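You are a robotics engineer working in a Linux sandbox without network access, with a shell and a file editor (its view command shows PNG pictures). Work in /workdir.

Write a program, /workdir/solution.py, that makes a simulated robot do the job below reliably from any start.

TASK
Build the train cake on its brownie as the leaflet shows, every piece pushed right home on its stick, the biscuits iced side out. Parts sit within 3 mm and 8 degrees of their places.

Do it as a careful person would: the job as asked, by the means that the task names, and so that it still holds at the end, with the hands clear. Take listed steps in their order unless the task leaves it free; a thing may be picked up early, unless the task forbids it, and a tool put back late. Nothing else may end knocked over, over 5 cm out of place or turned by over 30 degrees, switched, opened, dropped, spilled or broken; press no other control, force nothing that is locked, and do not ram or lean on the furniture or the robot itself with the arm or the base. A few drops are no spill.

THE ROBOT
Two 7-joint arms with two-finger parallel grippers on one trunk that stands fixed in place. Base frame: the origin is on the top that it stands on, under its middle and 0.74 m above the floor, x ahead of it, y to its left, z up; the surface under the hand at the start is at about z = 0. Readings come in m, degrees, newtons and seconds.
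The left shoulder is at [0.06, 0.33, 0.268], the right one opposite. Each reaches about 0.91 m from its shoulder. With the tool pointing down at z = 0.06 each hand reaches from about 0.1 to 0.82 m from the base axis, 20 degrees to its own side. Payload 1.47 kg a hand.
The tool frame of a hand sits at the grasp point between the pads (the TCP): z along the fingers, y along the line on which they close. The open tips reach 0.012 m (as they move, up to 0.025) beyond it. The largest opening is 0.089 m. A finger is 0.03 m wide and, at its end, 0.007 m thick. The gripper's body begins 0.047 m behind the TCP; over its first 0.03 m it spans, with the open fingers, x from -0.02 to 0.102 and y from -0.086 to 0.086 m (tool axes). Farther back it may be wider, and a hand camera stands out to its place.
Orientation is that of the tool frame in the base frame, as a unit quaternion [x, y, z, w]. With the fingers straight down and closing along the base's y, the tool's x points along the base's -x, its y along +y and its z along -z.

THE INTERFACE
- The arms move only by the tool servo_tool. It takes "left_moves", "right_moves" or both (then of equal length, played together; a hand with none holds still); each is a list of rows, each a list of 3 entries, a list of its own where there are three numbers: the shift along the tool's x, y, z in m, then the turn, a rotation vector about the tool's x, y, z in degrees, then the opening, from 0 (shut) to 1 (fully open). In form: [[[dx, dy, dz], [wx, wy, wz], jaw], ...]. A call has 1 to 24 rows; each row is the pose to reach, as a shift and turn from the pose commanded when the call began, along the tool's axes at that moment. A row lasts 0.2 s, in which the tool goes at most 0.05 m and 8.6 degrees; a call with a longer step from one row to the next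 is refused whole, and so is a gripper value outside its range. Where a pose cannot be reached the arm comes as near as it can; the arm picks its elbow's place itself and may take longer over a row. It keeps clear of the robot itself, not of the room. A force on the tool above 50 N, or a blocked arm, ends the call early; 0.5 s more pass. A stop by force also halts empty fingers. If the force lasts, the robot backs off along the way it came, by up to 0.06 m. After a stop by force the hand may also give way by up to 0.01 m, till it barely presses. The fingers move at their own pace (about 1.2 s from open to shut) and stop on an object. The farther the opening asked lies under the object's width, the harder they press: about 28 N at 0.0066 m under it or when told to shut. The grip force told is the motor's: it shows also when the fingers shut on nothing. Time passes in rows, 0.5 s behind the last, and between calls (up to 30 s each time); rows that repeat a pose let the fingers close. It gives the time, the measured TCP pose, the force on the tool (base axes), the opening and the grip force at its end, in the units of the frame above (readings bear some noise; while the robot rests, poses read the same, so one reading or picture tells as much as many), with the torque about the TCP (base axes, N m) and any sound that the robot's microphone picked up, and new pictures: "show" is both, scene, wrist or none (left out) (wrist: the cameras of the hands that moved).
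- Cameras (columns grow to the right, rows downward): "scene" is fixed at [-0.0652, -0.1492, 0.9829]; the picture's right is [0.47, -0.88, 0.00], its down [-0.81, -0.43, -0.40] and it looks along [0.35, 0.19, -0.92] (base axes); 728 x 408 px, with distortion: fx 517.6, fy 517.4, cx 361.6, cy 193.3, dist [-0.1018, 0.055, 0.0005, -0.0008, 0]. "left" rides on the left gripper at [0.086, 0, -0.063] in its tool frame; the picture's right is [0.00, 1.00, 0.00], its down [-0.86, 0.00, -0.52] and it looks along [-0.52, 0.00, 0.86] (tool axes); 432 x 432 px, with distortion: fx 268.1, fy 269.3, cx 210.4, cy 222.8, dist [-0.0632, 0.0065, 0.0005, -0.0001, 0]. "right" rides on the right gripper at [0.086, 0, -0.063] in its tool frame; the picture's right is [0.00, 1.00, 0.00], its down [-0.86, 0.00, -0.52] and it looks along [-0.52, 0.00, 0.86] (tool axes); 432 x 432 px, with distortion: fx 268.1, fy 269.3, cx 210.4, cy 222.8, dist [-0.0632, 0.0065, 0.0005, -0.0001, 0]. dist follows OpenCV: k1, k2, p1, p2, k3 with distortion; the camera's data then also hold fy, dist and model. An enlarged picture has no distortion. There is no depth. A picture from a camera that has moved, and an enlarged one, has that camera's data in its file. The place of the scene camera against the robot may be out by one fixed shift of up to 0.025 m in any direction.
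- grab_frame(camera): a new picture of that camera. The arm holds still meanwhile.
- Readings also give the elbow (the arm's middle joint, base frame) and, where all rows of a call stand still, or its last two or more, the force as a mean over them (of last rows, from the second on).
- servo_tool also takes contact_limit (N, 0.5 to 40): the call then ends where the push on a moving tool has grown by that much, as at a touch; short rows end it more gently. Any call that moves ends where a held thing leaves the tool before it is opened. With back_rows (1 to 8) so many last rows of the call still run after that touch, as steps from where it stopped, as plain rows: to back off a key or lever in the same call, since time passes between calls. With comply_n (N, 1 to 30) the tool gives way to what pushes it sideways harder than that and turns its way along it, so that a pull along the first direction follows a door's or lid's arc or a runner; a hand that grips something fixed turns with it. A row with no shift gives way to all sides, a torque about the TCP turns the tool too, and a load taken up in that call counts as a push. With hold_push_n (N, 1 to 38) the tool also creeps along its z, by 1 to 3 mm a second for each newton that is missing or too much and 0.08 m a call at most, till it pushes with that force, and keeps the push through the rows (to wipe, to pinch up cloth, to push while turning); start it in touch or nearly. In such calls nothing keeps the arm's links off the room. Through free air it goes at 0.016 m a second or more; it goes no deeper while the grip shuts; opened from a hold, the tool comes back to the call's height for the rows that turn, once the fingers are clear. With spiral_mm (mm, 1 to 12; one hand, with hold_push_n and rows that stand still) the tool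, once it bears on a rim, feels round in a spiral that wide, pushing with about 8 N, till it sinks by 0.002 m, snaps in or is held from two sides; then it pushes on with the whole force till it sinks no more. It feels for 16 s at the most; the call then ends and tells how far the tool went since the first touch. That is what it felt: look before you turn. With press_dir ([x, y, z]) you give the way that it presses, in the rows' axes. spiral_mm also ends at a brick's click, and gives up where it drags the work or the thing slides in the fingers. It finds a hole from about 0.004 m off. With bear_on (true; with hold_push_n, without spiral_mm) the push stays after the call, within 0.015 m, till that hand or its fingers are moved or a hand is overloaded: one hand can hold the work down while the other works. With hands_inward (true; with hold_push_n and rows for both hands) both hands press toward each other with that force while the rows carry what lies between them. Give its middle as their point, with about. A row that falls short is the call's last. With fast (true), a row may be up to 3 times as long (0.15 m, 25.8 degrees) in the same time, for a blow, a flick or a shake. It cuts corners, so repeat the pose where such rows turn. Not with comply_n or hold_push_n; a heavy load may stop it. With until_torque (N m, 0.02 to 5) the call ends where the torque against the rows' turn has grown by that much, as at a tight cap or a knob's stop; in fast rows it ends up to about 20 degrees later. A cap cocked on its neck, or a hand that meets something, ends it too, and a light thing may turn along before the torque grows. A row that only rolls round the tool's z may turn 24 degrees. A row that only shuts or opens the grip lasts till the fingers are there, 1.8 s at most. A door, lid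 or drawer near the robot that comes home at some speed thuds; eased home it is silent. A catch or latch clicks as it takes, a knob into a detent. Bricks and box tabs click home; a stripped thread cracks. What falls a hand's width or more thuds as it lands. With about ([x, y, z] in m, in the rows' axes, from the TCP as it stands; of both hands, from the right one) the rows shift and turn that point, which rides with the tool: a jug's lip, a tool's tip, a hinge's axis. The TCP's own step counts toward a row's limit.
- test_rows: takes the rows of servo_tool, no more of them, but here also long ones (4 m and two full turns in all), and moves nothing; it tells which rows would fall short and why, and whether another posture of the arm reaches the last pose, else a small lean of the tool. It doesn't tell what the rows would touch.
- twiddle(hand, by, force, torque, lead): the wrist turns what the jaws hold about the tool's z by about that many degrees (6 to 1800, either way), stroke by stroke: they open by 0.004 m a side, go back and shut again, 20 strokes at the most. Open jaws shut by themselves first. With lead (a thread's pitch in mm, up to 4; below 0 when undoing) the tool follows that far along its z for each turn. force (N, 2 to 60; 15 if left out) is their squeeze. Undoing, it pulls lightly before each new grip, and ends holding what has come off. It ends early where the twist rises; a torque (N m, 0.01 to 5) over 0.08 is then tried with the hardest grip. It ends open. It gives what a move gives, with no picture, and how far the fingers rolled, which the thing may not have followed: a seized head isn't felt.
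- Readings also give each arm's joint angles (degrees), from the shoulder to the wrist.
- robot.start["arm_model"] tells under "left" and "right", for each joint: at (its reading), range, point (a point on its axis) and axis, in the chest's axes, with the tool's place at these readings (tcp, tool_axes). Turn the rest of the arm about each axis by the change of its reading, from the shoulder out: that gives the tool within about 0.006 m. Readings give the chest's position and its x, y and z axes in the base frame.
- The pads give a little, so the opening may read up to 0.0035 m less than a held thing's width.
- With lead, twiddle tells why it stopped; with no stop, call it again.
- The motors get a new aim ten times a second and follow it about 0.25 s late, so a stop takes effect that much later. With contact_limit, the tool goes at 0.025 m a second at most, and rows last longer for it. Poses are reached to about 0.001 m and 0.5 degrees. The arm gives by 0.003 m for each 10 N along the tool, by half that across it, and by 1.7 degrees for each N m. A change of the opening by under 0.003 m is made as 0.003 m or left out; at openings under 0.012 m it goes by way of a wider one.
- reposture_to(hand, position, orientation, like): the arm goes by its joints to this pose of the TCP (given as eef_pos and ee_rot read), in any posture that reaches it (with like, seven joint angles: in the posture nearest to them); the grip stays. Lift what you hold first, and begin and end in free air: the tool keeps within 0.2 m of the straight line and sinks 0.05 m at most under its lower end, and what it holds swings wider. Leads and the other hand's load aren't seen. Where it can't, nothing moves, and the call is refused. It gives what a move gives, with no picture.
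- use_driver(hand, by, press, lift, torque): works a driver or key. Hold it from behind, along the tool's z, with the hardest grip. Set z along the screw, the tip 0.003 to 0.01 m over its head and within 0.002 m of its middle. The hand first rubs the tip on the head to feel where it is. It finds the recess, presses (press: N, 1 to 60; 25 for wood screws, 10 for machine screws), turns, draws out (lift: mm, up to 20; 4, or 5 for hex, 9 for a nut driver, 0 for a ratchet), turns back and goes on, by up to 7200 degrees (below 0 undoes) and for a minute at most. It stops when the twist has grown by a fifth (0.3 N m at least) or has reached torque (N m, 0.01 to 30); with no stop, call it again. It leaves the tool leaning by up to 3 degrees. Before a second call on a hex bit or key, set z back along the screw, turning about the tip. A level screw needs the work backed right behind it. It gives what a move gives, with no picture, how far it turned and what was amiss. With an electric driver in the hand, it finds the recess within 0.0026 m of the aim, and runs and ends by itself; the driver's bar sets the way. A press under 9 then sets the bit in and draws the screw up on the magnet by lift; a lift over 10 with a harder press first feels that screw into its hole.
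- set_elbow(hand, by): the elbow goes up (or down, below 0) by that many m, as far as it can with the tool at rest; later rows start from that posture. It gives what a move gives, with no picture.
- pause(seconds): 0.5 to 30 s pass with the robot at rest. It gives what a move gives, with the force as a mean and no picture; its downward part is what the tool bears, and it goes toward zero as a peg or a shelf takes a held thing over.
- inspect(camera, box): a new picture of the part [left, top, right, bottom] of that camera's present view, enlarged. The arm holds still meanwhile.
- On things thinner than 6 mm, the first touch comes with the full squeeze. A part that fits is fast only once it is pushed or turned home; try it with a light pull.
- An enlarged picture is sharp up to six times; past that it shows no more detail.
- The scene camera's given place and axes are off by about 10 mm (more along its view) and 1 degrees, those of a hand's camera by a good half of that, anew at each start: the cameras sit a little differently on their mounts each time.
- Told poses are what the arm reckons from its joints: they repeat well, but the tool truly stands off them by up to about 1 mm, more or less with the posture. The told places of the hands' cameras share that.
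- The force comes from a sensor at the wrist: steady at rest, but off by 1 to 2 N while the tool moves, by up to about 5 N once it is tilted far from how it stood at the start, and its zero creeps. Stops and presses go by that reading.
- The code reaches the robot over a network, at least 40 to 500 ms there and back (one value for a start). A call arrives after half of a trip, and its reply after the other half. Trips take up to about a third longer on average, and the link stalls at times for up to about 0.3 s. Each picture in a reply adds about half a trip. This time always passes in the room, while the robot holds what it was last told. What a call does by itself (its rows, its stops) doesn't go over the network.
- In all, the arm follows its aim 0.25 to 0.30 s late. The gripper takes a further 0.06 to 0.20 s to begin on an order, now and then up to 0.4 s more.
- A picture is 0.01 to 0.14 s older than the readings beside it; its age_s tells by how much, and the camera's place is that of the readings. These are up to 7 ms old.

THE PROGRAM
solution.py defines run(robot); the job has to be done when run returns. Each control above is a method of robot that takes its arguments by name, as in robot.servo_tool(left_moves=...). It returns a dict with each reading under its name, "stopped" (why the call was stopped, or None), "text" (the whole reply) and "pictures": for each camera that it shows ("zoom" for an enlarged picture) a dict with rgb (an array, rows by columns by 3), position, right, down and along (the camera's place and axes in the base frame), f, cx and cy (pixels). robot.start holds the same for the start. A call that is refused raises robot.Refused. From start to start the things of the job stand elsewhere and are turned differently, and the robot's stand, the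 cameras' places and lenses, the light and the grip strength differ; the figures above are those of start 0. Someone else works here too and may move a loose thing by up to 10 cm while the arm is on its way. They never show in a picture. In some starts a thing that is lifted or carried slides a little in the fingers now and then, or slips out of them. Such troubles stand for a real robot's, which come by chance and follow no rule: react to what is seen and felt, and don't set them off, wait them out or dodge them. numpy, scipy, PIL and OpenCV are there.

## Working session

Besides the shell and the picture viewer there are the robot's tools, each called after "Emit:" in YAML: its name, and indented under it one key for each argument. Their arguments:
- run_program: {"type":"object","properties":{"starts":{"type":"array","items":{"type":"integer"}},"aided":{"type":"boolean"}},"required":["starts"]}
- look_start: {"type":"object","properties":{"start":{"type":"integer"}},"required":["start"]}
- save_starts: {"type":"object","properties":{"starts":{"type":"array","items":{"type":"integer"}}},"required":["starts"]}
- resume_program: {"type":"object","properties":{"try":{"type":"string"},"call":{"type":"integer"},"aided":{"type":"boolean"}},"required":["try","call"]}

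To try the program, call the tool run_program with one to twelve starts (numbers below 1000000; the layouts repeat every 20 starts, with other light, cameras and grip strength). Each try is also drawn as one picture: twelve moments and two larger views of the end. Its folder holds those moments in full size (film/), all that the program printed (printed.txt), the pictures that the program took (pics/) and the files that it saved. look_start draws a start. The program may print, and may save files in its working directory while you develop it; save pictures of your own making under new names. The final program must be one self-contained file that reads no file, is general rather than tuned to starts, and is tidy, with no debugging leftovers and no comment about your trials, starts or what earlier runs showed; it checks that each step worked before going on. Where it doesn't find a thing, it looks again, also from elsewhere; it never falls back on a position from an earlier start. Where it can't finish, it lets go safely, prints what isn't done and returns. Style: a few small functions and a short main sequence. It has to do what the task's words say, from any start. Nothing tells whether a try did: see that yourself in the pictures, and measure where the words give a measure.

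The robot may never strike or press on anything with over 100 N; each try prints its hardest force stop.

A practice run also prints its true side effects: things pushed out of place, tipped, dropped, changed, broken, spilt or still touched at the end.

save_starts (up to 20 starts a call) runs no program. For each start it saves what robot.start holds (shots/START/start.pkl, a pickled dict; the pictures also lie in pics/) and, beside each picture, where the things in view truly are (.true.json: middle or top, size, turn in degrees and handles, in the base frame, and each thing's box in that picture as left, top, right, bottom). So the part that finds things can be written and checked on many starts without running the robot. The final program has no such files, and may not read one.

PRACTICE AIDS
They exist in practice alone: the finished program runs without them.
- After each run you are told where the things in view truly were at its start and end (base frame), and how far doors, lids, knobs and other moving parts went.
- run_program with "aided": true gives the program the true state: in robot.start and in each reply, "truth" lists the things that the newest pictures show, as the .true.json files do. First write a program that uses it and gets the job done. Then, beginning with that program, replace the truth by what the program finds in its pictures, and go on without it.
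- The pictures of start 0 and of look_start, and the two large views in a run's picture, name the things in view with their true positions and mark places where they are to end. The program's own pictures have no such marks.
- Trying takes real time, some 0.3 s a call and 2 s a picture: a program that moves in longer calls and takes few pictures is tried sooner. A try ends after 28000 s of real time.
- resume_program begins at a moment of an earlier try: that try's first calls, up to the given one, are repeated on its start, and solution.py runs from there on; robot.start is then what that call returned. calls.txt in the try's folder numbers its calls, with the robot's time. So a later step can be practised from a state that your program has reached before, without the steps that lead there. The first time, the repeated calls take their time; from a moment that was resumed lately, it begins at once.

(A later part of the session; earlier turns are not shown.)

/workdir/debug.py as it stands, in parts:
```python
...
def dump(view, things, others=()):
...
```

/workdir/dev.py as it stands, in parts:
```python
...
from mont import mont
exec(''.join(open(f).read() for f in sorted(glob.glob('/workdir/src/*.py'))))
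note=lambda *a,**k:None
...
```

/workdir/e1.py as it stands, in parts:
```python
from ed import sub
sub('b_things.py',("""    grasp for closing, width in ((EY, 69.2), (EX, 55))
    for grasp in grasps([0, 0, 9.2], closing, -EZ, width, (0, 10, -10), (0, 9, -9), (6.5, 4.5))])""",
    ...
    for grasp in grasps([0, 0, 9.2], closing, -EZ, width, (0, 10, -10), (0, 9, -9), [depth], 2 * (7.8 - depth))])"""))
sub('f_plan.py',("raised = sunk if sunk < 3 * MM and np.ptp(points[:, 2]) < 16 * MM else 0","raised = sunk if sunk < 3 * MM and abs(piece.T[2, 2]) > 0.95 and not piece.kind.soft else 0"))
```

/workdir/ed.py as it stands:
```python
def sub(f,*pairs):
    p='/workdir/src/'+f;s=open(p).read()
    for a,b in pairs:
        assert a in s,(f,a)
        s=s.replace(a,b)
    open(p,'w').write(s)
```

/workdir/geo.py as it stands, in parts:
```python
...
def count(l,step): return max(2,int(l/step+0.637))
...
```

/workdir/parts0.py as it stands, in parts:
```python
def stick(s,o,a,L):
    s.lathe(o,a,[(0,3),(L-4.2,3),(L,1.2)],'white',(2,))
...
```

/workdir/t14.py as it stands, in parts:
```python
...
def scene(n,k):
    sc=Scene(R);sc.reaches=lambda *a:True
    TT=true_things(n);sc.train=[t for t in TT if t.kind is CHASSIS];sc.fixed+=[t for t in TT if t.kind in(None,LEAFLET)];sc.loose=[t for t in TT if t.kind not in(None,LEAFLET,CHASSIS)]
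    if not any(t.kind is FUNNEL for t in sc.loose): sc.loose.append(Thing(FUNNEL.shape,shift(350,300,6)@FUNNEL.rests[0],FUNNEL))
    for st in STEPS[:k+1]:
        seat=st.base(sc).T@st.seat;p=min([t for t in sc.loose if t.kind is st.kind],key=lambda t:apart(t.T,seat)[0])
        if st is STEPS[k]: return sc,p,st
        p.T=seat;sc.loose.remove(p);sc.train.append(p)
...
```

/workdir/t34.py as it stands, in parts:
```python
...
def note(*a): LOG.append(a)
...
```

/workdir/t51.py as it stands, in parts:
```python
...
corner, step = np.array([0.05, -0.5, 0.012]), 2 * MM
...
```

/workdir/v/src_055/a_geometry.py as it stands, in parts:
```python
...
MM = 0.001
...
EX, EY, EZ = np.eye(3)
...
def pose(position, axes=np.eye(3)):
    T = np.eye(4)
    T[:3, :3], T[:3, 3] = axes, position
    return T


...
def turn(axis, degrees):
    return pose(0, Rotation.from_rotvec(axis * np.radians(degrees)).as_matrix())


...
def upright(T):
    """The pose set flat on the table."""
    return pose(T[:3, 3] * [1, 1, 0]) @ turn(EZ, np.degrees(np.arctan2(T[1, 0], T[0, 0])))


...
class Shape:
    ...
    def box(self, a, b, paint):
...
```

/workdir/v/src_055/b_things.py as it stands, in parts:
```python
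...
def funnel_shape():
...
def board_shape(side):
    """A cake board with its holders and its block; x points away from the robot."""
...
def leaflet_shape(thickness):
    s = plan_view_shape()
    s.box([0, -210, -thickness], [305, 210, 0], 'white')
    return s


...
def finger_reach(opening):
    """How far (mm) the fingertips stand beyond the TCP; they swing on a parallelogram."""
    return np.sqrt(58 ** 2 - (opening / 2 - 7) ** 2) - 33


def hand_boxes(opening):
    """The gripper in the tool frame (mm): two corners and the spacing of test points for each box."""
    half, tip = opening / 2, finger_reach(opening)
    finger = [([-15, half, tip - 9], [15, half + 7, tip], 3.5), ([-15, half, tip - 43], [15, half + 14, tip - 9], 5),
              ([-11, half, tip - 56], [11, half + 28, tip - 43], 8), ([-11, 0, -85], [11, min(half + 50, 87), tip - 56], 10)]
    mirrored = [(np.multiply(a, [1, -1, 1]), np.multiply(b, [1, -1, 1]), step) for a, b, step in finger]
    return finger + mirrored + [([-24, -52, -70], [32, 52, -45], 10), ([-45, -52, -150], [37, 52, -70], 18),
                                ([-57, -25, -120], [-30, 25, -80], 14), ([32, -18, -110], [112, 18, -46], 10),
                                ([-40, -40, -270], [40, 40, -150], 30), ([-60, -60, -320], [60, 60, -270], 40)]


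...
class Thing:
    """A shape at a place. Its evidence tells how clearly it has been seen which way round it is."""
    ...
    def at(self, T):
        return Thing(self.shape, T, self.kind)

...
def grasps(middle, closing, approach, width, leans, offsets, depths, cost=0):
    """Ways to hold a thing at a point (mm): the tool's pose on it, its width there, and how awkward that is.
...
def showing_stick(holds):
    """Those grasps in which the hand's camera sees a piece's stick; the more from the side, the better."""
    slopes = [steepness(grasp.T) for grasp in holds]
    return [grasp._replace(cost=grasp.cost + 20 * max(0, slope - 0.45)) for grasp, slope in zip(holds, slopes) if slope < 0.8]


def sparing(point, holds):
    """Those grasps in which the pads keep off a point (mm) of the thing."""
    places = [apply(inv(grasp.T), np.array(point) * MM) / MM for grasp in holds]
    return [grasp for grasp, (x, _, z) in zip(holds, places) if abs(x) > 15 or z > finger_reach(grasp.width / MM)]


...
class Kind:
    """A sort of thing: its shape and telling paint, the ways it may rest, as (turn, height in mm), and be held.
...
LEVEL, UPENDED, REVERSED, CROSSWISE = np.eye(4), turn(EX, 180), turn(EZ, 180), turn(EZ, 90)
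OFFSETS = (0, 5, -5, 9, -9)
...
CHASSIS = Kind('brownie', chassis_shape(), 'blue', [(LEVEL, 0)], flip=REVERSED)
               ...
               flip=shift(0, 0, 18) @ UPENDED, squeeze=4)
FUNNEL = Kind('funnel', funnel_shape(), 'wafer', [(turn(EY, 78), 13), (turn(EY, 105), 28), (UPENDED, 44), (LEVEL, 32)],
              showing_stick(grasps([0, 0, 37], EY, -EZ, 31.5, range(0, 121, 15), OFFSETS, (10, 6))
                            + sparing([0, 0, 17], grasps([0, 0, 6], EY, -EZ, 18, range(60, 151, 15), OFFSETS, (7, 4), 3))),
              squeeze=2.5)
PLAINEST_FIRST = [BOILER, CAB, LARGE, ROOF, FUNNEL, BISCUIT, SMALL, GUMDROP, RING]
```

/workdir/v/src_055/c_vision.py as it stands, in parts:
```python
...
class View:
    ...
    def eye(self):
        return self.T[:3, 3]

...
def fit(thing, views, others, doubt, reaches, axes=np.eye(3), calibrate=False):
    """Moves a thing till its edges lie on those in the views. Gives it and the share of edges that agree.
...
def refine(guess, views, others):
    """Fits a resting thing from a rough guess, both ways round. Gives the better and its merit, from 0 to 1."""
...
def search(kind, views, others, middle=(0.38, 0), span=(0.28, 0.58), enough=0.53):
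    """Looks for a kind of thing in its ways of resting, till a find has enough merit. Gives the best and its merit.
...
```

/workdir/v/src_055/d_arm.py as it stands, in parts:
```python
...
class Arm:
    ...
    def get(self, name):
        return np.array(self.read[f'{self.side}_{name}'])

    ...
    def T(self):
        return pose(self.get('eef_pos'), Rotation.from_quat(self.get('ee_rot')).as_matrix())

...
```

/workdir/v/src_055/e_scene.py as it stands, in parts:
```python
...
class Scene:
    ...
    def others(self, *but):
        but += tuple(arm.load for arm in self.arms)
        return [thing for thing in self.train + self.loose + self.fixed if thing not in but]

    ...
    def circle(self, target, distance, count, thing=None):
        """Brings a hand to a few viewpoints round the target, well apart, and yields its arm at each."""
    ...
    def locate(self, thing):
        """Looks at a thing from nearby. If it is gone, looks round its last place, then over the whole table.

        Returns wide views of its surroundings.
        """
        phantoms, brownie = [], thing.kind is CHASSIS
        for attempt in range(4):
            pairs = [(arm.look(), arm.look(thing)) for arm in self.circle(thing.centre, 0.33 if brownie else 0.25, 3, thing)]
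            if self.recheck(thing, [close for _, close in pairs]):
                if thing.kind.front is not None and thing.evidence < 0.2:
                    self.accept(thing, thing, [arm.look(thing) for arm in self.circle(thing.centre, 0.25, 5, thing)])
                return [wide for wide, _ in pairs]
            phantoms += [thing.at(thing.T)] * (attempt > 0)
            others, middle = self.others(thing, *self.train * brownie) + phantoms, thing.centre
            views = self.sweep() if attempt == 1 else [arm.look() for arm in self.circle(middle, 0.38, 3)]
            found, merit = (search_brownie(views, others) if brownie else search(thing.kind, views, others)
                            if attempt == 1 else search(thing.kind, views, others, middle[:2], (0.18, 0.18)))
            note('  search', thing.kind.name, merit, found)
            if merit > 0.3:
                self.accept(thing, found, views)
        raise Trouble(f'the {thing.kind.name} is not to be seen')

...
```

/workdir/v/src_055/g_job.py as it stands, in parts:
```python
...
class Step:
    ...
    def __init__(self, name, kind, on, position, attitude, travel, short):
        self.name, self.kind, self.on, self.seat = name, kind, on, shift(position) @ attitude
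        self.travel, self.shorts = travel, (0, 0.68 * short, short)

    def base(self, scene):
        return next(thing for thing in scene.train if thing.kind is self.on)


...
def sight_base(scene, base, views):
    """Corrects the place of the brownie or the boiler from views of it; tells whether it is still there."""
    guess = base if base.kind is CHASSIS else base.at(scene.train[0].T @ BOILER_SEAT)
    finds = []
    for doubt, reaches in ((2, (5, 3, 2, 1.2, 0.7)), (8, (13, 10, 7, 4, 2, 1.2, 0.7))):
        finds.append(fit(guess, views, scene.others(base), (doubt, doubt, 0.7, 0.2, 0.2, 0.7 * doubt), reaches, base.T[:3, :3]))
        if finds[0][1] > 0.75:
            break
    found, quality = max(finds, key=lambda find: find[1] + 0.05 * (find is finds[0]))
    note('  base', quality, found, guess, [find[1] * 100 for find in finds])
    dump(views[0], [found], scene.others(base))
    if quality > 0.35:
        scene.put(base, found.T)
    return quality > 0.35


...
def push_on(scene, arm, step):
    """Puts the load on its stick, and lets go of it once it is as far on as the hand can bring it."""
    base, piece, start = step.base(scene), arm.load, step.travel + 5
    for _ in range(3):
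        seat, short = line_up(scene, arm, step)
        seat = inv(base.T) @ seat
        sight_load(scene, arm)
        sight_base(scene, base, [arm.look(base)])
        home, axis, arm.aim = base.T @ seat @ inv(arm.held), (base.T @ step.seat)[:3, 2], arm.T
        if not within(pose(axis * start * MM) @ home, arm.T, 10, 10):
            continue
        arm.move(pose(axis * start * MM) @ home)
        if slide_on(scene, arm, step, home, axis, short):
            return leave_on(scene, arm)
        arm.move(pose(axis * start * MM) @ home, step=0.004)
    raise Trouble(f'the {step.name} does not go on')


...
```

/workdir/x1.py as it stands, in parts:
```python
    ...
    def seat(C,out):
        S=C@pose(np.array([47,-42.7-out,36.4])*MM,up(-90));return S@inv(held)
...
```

View /workdir/runs/055_start118/film.png

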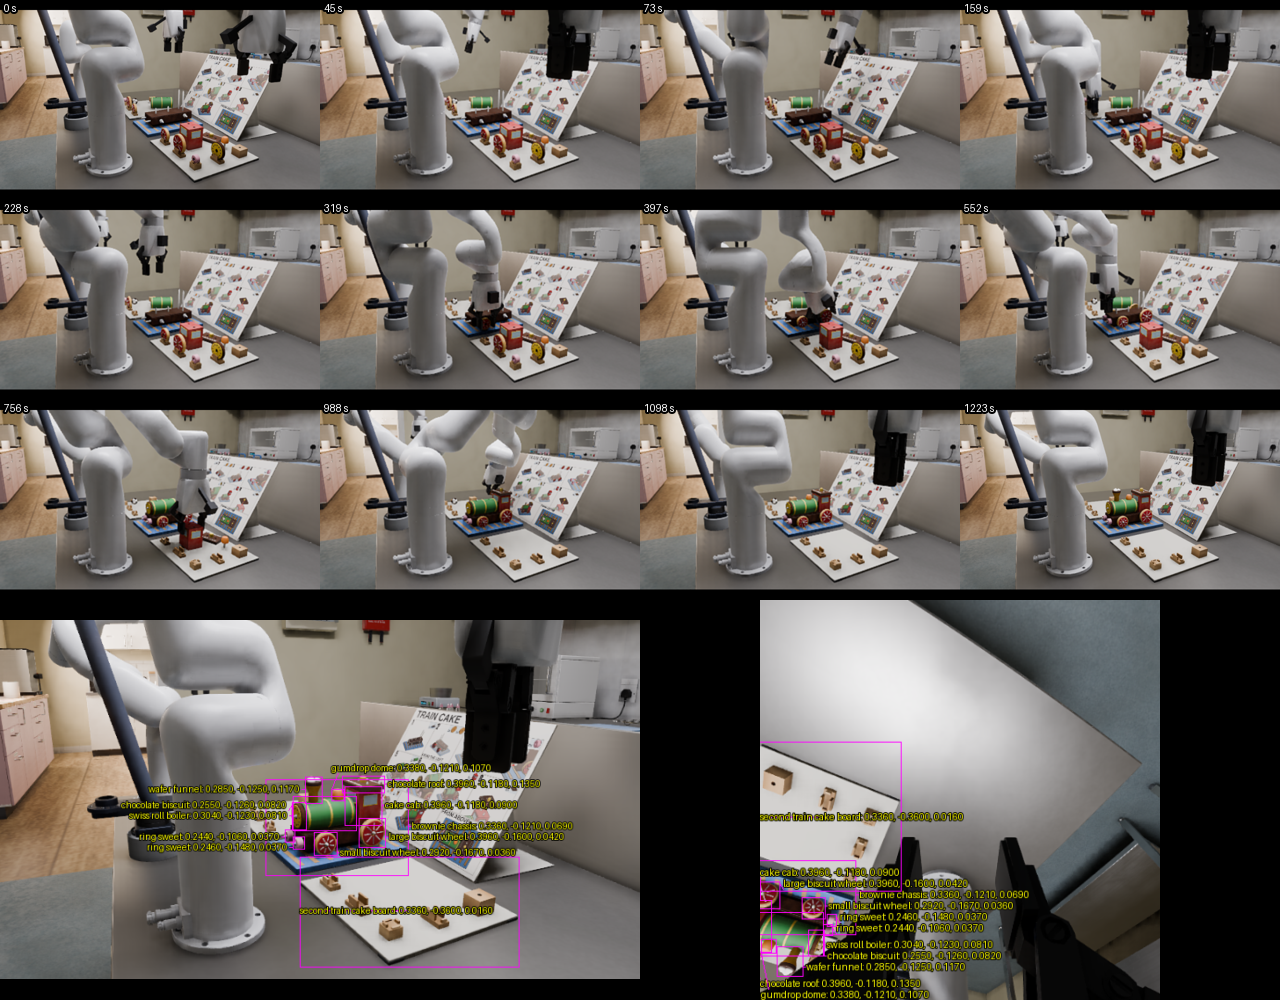

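```bash
cd /workdir
cat > strip.py <<'EOF'
"""final build: the sources without their note()/dump() statements"""
import ast,glob,re,sys
text=''.join(open(f).read() for f in sorted(glob.glob('/workdir/src/*.py')))
def debug(n):
    if isinstance(n,ast.Expr) and isinstance(n.value,ast.Call) and getattr(n.value.func,'id','') in('note','dump'): return True
    return isinstance(n,ast.If) and not n.orelse and all(debug(b) for b in n.body)
drop=set()
for n in ast.walk(ast.parse(text)):
    if isinstance(n,ast.stmt) and debug(n): drop|=set(range(n.lineno,n.end_lineno+1))
out='\n'.join(l for i,l in enumerate(text.split('\n'),1) if i not in drop).rstrip()+'\n'
out=re.sub(r'\n{4,}','\n\n\n',out)
tree=ast.parse(out)
assert not re.search(r'\b(note|dump)\(',out)
open('/workdir/final.py','w').write(out)
print(len(out.split('\n')),'lines;',sum(len(l)>130 for l in out.split('\n')),'over 130;',sum(len(l)>120 for l in out.split('\n')),'over 120')
# names that are stored and never read
for f in ast.walk(tree):
    if isinstance(f,ast.FunctionDef):
        st={n.id for n in ast.walk(f) if isinstance(n,ast.Name) and isinstance(n.ctx,ast.Store)}|{a.arg for a in f.args.args}
        ld={n.id for n in ast.walk(f) if isinstance(n,ast.Name) and isinstance(n.ctx,ast.Load)}
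        if st-ld-{'_','self'}: print('unused in',f.name,st-ld-{'_','self'})
words=re.findall(r'\w+',out)
for n in ast.walk(tree):
    if isinstance(n,(ast.FunctionDef,ast.ClassDef)) and words.count(n.name)<2 and n.name not in('run',): print('never used',n.name)
for n in tree.body:
    if isinstance(n,ast.Assign):
        for t in ast.walk(n.targets[0]):
            if isinstance(t,ast.Name) and words.count(t.id)<2: print('never used',t.id)
print('longest functions',sorted([(f.end_lineno-f.lineno+1,f.name) for f in ast.walk(tree) if isinstance(f,ast.FunctionDef)])[-10:])
EOF
python strip.py; awk 'length>120{print FILENAME": "FNR": "length}' src/*.py | wc -l;  awk 'length>120{print FNR": "$0}' final.py
```

```text
1759 lines; 1 over 130; 21 over 120
unused in push_on {'piece'}
longest functions [(20, 'feel_along'), (20, 'locate'), (23, 'match_edges'), (23, 'mount'), (24, 'search'), (24, 'sight_load'), (26, 'cast'), (26, 'line_up'), (27, 'choose'), (28, 'survey')]
26
229:             s.box([side * 25.55, inset - 18.8, 39.5 + inset], [side * (25.55 + proud), 18.8 - inset, 62.6 - inset], paint)
313:               ([-11, half, tip - 56], [11, half + 28, tip - 43], 8), ([-11, 0, -85], [11, min(half + 50, 87), tip - 56], 10)]
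391:     return [grasp._replace(cost=grasp.cost + 20 * max(0, slope - 0.45)) for grasp, slope in zip(holds, slopes) if slope < 0.8]
407:     differs from its flip on that face alone, which may bear icing. A soft thing is squeezed by few mm, and by more only if the grip
411:     def __init__(self, name, shape, paint, rests, holds=(), flip=None, twin=None, front=None, icing=None, squeeze=None, least=0):
464:                             + sparing([0, 0, 17], grasps([0, 0, 6], EY, -EZ, 18, range(60, 151, 15), OFFSETS, (7, 4), 3))),
473:           'brown': (355, 33, 0.045, 9, -1, 0.68), 'blue': (215, 14, 0.14, 9, 0.1, 9), 'tan': (33, 7.5, 0.11, 9, 0.07, 9),
578:         agree[i] += (1 * on_left - on_right) * (before - after) + 0.3 * before * after * (on_left & on_right | (paint == 'pale'))
600:     return np.c_[outward, np.cross(points - thing.T[:3, 3], outward), -push, -np.cross(seen, push), miss, weight, agrees]
648:     rings = MM * np.array([[[x, 0, 25.8] + r * (np.cos(t) * EX + np.sin(t) * EY) for x in (27, -27)] for r in (1.8, 4.8)])
776:     finds = [fit(Thing(board_shape(side), T), views, others, (5, 5, 1, 0.3, 0.3, 4), (8, 6, 4, 3, 2, 1)) for side in (1, -1)]
1087:             brownie, _ = fit(brownie, views, [], (20, 20, 2, 0.5, 0.5, 10), (36, 30, 24, 18, 14, 10, 8, 6, 4, 3), calibrate=True)
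1107:             sheet, _ = fit(Thing(leaflet_shape(3), leaflet.T), views, self.train, (10, 10, 2, 1, 1, 5), (12, 8, 5, 3, 2, 1))
1143:             pairs = [(arm.look(), arm.look(thing)) for arm in self.circle(thing.centre, 0.33 if brownie else 0.25, 3, thing)]
1201:         tips = np.array([[[x, y * grasp.width / MM, finger_reach(grasp.width / MM)] for x in (-15, 15) for y in (-0.5, 0.5)]
1291:     merit = level * (clear + piece.kind.pegged * np.minimum(lane, clear)) - 0.06 * np.linalg.norm(floor - piece.centre, axis=2)
1407:     squash = pose(0, np.eye(3) - piece.kind.soft * max(0, 1 - arm.get('opening') / arm.width) * np.outer(closing, closing))
1411:         slides += [(7, 0, 0, 5), (-7, 0, 0, 5)] + [(0, 0, angle, 6 if abs(angle) > 20 else 4) for angle in (12, -12, 28, -28)]
1531:         finds.append(fit(guess, views, scene.others(base), (doubt, doubt, 0.7, 0.2, 0.2, 0.7 * doubt), reaches, base.T[:3, :3]))
1541:     """Brings the load before the tip of its stick. Gives the piece's seat, and how far short (mm) the hand must stop."""
1679:     """Frees a piece that no grasp brings to its seat: shifts the piece itself, or what lies next to it or to the seat."""
```

```bash
cd /workdir && cp final.py v/final_055.py && cat > e2.py <<'EOF'
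from ed import sub
sub('b_things.py',
("""            s.box([side * 25.55, inset - 18.8, 39.5 + inset], [side * (25.55 + proud), 18.8 - inset, 62.6 - inset], paint)
            s.box([inset - 16.9, side * 27.75, 36 + inset], [16.9 - inset, side * (27.75 + proud), 59 - inset], paint)
""","""            x, y = side * (25.55 + proud), side * (27.75 + proud)
            s.box([side * 25.55, inset - 18.8, 39.5 + inset], [x, 18.8 - inset, 62.6 - inset], paint)
            s.box([inset - 16.9, side * 27.75, 36 + inset], [16.9 - inset, y, 59 - inset], paint)
"""),
("""    finger = [([-15, half, tip - 9], [15, half + 7, tip], 3.5), ([-15, half, tip - 43], [15, half + 14, tip - 9], 5),
              ([-11, half, tip - 56], [11, half + 28, tip - 43], 8), ([-11, 0, -85], [11, min(half + 50, 87), tip - 56], 10)]
""","""    finger = [([-15, half, tip - 9], [15, half + 7, tip], 3.5),
              ([-15, half, tip - 43], [15, half + 14, tip - 9], 5),
              ([-11, half, tip - 56], [11, half + 28, tip - 43], 8),
              ([-11, 0, -85], [11, min(half + 50, 87), tip - 56], 10)]
"""),
("""    return [grasp._replace(cost=grasp.cost + 20 * max(0, slope - 0.45)) for grasp, slope in zip(holds, slopes) if slope < 0.8]
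""","""    return [grasp._replace(cost=grasp.cost + 20 * max(0, slope - 0.45))
            for grasp, slope in zip(holds, slopes) if slope < 0.8]
"""),
("""    differs from its flip on that face alone, which may bear icing. A soft thing is squeezed by few mm, and by more only if the grip
    stays under the least force (N) that carries it.
""","""    differs from its flip on that face alone, which may bear icing. A soft thing is squeezed by a few mm, and by more
    only if the grip stays under the least force (N) that carries it.
"""),
("""    def __init__(self, name, shape, paint, rests, holds=(), flip=None, twin=None, front=None, icing=None, squeeze=None, least=0):
""","""    def __init__(self, name, shape, paint, rests, holds=(), flip=None, twin=None, front=None, icing=None,
                 squeeze=None, least=0):
"""),
("""FUNNEL = Kind('funnel', funnel_shape(), 'wafer', [(turn(EY, 78), 13), (turn(EY, 105), 28), (UPENDED, 44), (LEVEL, 32)],
              showing_stick(grasps([0, 0, 37], EY, -EZ, 31.5, range(0, 121, 15), OFFSETS, (10, 6))
                            + sparing([0, 0, 17], grasps([0, 0, 6], EY, -EZ, 18, range(60, 151, 15), OFFSETS, (7, 4), 3))),
              squeeze=2.5)
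""","""BY_THE_RIM = grasps([0, 0, 37], EY, -EZ, 31.5, range(0, 121, 15), OFFSETS, (10, 6))
BY_THE_NECK = sparing([0, 0, 17], grasps([0, 0, 6], EY, -EZ, 18, range(60, 151, 15), OFFSETS, (7, 4), 3))
FUNNEL = Kind('funnel', funnel_shape(), 'wafer', [(turn(EY, 78), 13), (turn(EY, 105), 28), (UPENDED, 44), (LEVEL, 32)],
              showing_stick(BY_THE_RIM + BY_THE_NECK), squeeze=2.5)
"""))
sub('c_vision.py',
("""          'brown': (355, 33, 0.045, 9, -1, 0.68), 'blue': (215, 14, 0.14, 9, 0.1, 9), 'tan': (33, 7.5, 0.11, 9, 0.07, 9),
          'green': (128, 28, 0.14, 9, 0.08, 9), 'yellow': (54, 16, 0.12, 9, 0.2, 9), 'red': (0, 11, 0.17, 9, 0.15, 9),
          'pink': (338, 22, 0.06, 0.38, 0.42, 9), 'orange': (23.5, 6.5, 0.16, 9, 0.35, 9),
""","""          'brown': (355, 33, 0.045, 9, -1, 0.68), 'blue': (215, 14, 0.14, 9, 0.1, 9), 'red': (0, 11, 0.17, 9, 0.15, 9),
          'green': (128, 28, 0.14, 9, 0.08, 9), 'yellow': (54, 16, 0.12, 9, 0.2, 9), 'tan': (33, 7.5, 0.11, 9, 0.07, 9),
          'pink': (338, 22, 0.06, 0.38, 0.42, 9), 'orange': (23.5, 6.5, 0.16, 9, 0.35, 9),
"""),
("""        agree[i] += (1 * on_left - on_right) * (before - after) + 0.3 * before * after * (on_left & on_right | (paint == 'pale'))
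""","""        agree[i] += (1 * on_left - on_right) * (before - after)
        agree[i] += 0.3 * before * after * (on_left & on_right | (paint == 'pale'))
"""),
("""    return np.c_[outward, np.cross(points - thing.T[:3, 3], outward), -push, -np.cross(seen, push), miss, weight, agrees]
""","""    levers = points - thing.T[:3, 3]
    return np.c_[outward, np.cross(levers, outward), -push, -np.cross(seen, push), miss, weight, agrees]
"""),
("""    rings = MM * np.array([[[x, 0, 25.8] + r * (np.cos(t) * EX + np.sin(t) * EY) for x in (27, -27)] for r in (1.8, 4.8)])
""","""    circle = np.cos(t) * EX + np.sin(t) * EY
    rings = MM * np.array([[[x, 0, 25.8] + r * circle for x in (27, -27)] for r in (1.8, 4.8)])
"""),
("""    finds = [fit(Thing(board_shape(side), T), views, others, (5, 5, 1, 0.3, 0.3, 4), (8, 6, 4, 3, 2, 1)) for side in (1, -1)]
""","""    finds = [fit(Thing(board_shape(side), T), views, others, (5, 5, 1, 0.3, 0.3, 4), (8, 6, 4, 3, 2, 1))
             for side in (1, -1)]
"""))
sub('e_scene.py',
("""            brownie, _ = fit(brownie, views, [], (20, 20, 2, 0.5, 0.5, 10), (36, 30, 24, 18, 14, 10, 8, 6, 4, 3), calibrate=True)
            brownie = brownie.at(upright(refine(brownie, views, [])[0].T))
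            brownie, quality = fit(brownie, views, [], (20, 20, 2, 0.5, 0.5, 10), (3, 2, 1.5, 1, 0.7), calibrate=True)
""","""            doubt = 20, 20, 2, 0.5, 0.5, 10
            brownie, _ = fit(brownie, views, [], doubt, (36, 30, 24, 18, 14, 10, 8, 6, 4, 3), calibrate=True)
            brownie = brownie.at(upright(refine(brownie, views, [])[0].T))
            brownie, quality = fit(brownie, views, [], doubt, (3, 2, 1.5, 1, 0.7), calibrate=True)
"""),
("""            sheet, _ = fit(Thing(leaflet_shape(3), leaflet.T), views, self.train, (10, 10, 2, 1, 1, 5), (12, 8, 5, 3, 2, 1))
""","""            sheet = Thing(leaflet_shape(3), leaflet.T)
            sheet, _ = fit(sheet, views, self.train, (10, 10, 2, 1, 1, 5), (12, 8, 5, 3, 2, 1))
"""),
("""        phantoms, brownie = [], thing.kind is CHASSIS
""","""        phantoms, brownie = [], thing.kind is CHASSIS
        distance = 0.33 if brownie else 0.25
"""),
("self.circle(thing.centre, 0.33 if brownie else 0.25, 3, thing)","self.circle(thing.centre, distance, 3, thing)"))
sub('f_plan.py',
("""        tips = np.array([[[x, y * grasp.width / MM, finger_reach(grasp.width / MM)] for x in (-15, 15) for y in (-0.5, 0.5)]
                         for grasp in self.grasps]) * MM
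""","""        tips = np.array([[[x, y * width, finger_reach(width)] for x in (-15, 15) for y in (-0.5, 0.5)]
                         for width in (grasp.width / MM for grasp in self.grasps)]) * MM
"""),
("""    merit = level * (clear + piece.kind.pegged * np.minimum(lane, clear)) - 0.06 * np.linalg.norm(floor - piece.centre, axis=2)
""","""    merit = level * (clear + piece.kind.pegged * np.minimum(lane, clear))
    merit -= 0.06 * np.linalg.norm(floor - piece.centre, axis=2)
"""))
sub('g_job.py',
("""    squash = pose(0, np.eye(3) - piece.kind.soft * max(0, 1 - arm.get('opening') / arm.width) * np.outer(closing, closing))
""","""    thinner = piece.kind.soft * max(0, 1 - arm.get('opening') / arm.width)
    squash = pose(0, np.eye(3) - thinner * np.outer(closing, closing))
"""),
("""        slides += [(7, 0, 0, 5), (-7, 0, 0, 5)] + [(0, 0, angle, 6 if abs(angle) > 20 else 4) for angle in (12, -12, 28, -28)]
""","""        slides += [(7, 0, 0, 5), (-7, 0, 0, 5), (0, 0, 12, 4), (0, 0, -12, 4), (0, 0, 28, 6), (0, 0, -28, 6)]
"""),
("""    finds = []
    for doubt, reaches in ((2, (5, 3, 2, 1.2, 0.7)), (8, (13, 10, 7, 4, 2, 1.2, 0.7))):
        finds.append(fit(guess, views, scene.others(base), (doubt, doubt, 0.7, 0.2, 0.2, 0.7 * doubt), reaches, base.T[:3, :3]))
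""","""    others, finds = scene.others(base), []
    for doubt, reaches in ((2, (5, 3, 2, 1.2, 0.7)), (8, (13, 10, 7, 4, 2, 1.2, 0.7))):
        finds.append(fit(guess, views, others, (doubt, doubt, 0.7, 0.2, 0.2, 0.7 * doubt), reaches, base.T[:3, :3]))
"""),
("Brings the load before the tip of its stick. Gives the piece's seat, and how far short (mm) the hand must stop.","Brings the load before the tip of its stick. Gives its seat, and how far short (mm) the hand must stop."),
("Frees a piece that no grasp brings to its seat: shifts the piece itself, or what lies next to it or to the seat.","Frees a piece that no grasp brings to its seat: shifts it, or what lies next to it or to the seat."),
("base, piece, start = step.base(scene), arm.load, step.travel + 5","base, start = step.base(scene), step.travel + 5"))
EOF
PYTHONPATH=. python e2.py && python strip.py && awk 'length>120{print FNR": "$0}' final.py; ./build.sh; export OMP_NUM_THREADS=1 OPENBLAS_NUM_THREADS=1; timeout 200 python t36.py 0,6,10,11 3 5
```

```text
1773 lines; 0 over 130; 0 over 120
longest functions [(20, 'feel_along'), (21, 'locate'), (23, 'mount'), (24, 'match_edges'), (24, 'search'), (25, 'sight_load'), (26, 'cast'), (26, 'line_up'), (27, 'choose'), (29, 'survey')]
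3 [235.  28.] front right wheel SEAT short 0 r g[10 12] c0.8 (az 5 lean 0 s0.0 c0.0) (az 96 lean 0 s0.2 c0.5) 0s
3 [235.  28.] boiler SEAT short 0 r g[0 2] c0.0 (az 177 lean 0 s1.5 c0.2) (az 6 lean 0 s0.2 c0.2) 0s
3 [235.  28.] dome SEAT short 0 r g[ 8 30] c2.5 (az 89 lean 22 s1.0 c0.1) (az 6 lean 22 s1.1 c1.1) 3s
3 [235.  28.] funnel SEAT short 0 r g[21 44] c0.8 (az 130 lean 33 s3.0 c0.1) (az -54 lean 45 s3.5 c0.0) 0s
5 [321.  -4.] front right wheel SEAT short 0 l g[10 12] c0.8 (az 6 lean 0 s0.0 c0.0) (az -91 lean 0 s0.1 c0.5) 0s
5 [321.  -4.] boiler SEAT short 0 l g[0 6] c0.7 (az -76 lean 0 s0.0 c0.6) (az 179 lean 0 s1.3 c0.0) 0s
5 [321.  -4.] dome SEAT short 8.16 r g[ 0 28] c2.2 (az 24 lean 48 s3.7 c1.4) (az -91 lean 45 s4.0 c2.7) 5s
5 [321.  -4.] funnel SEAT short 0 r g[21 40] c0.1 (az 156 lean 34 s3.4 c1.4) (az -46 lean 45 s3.5 c0.0) 1s
```

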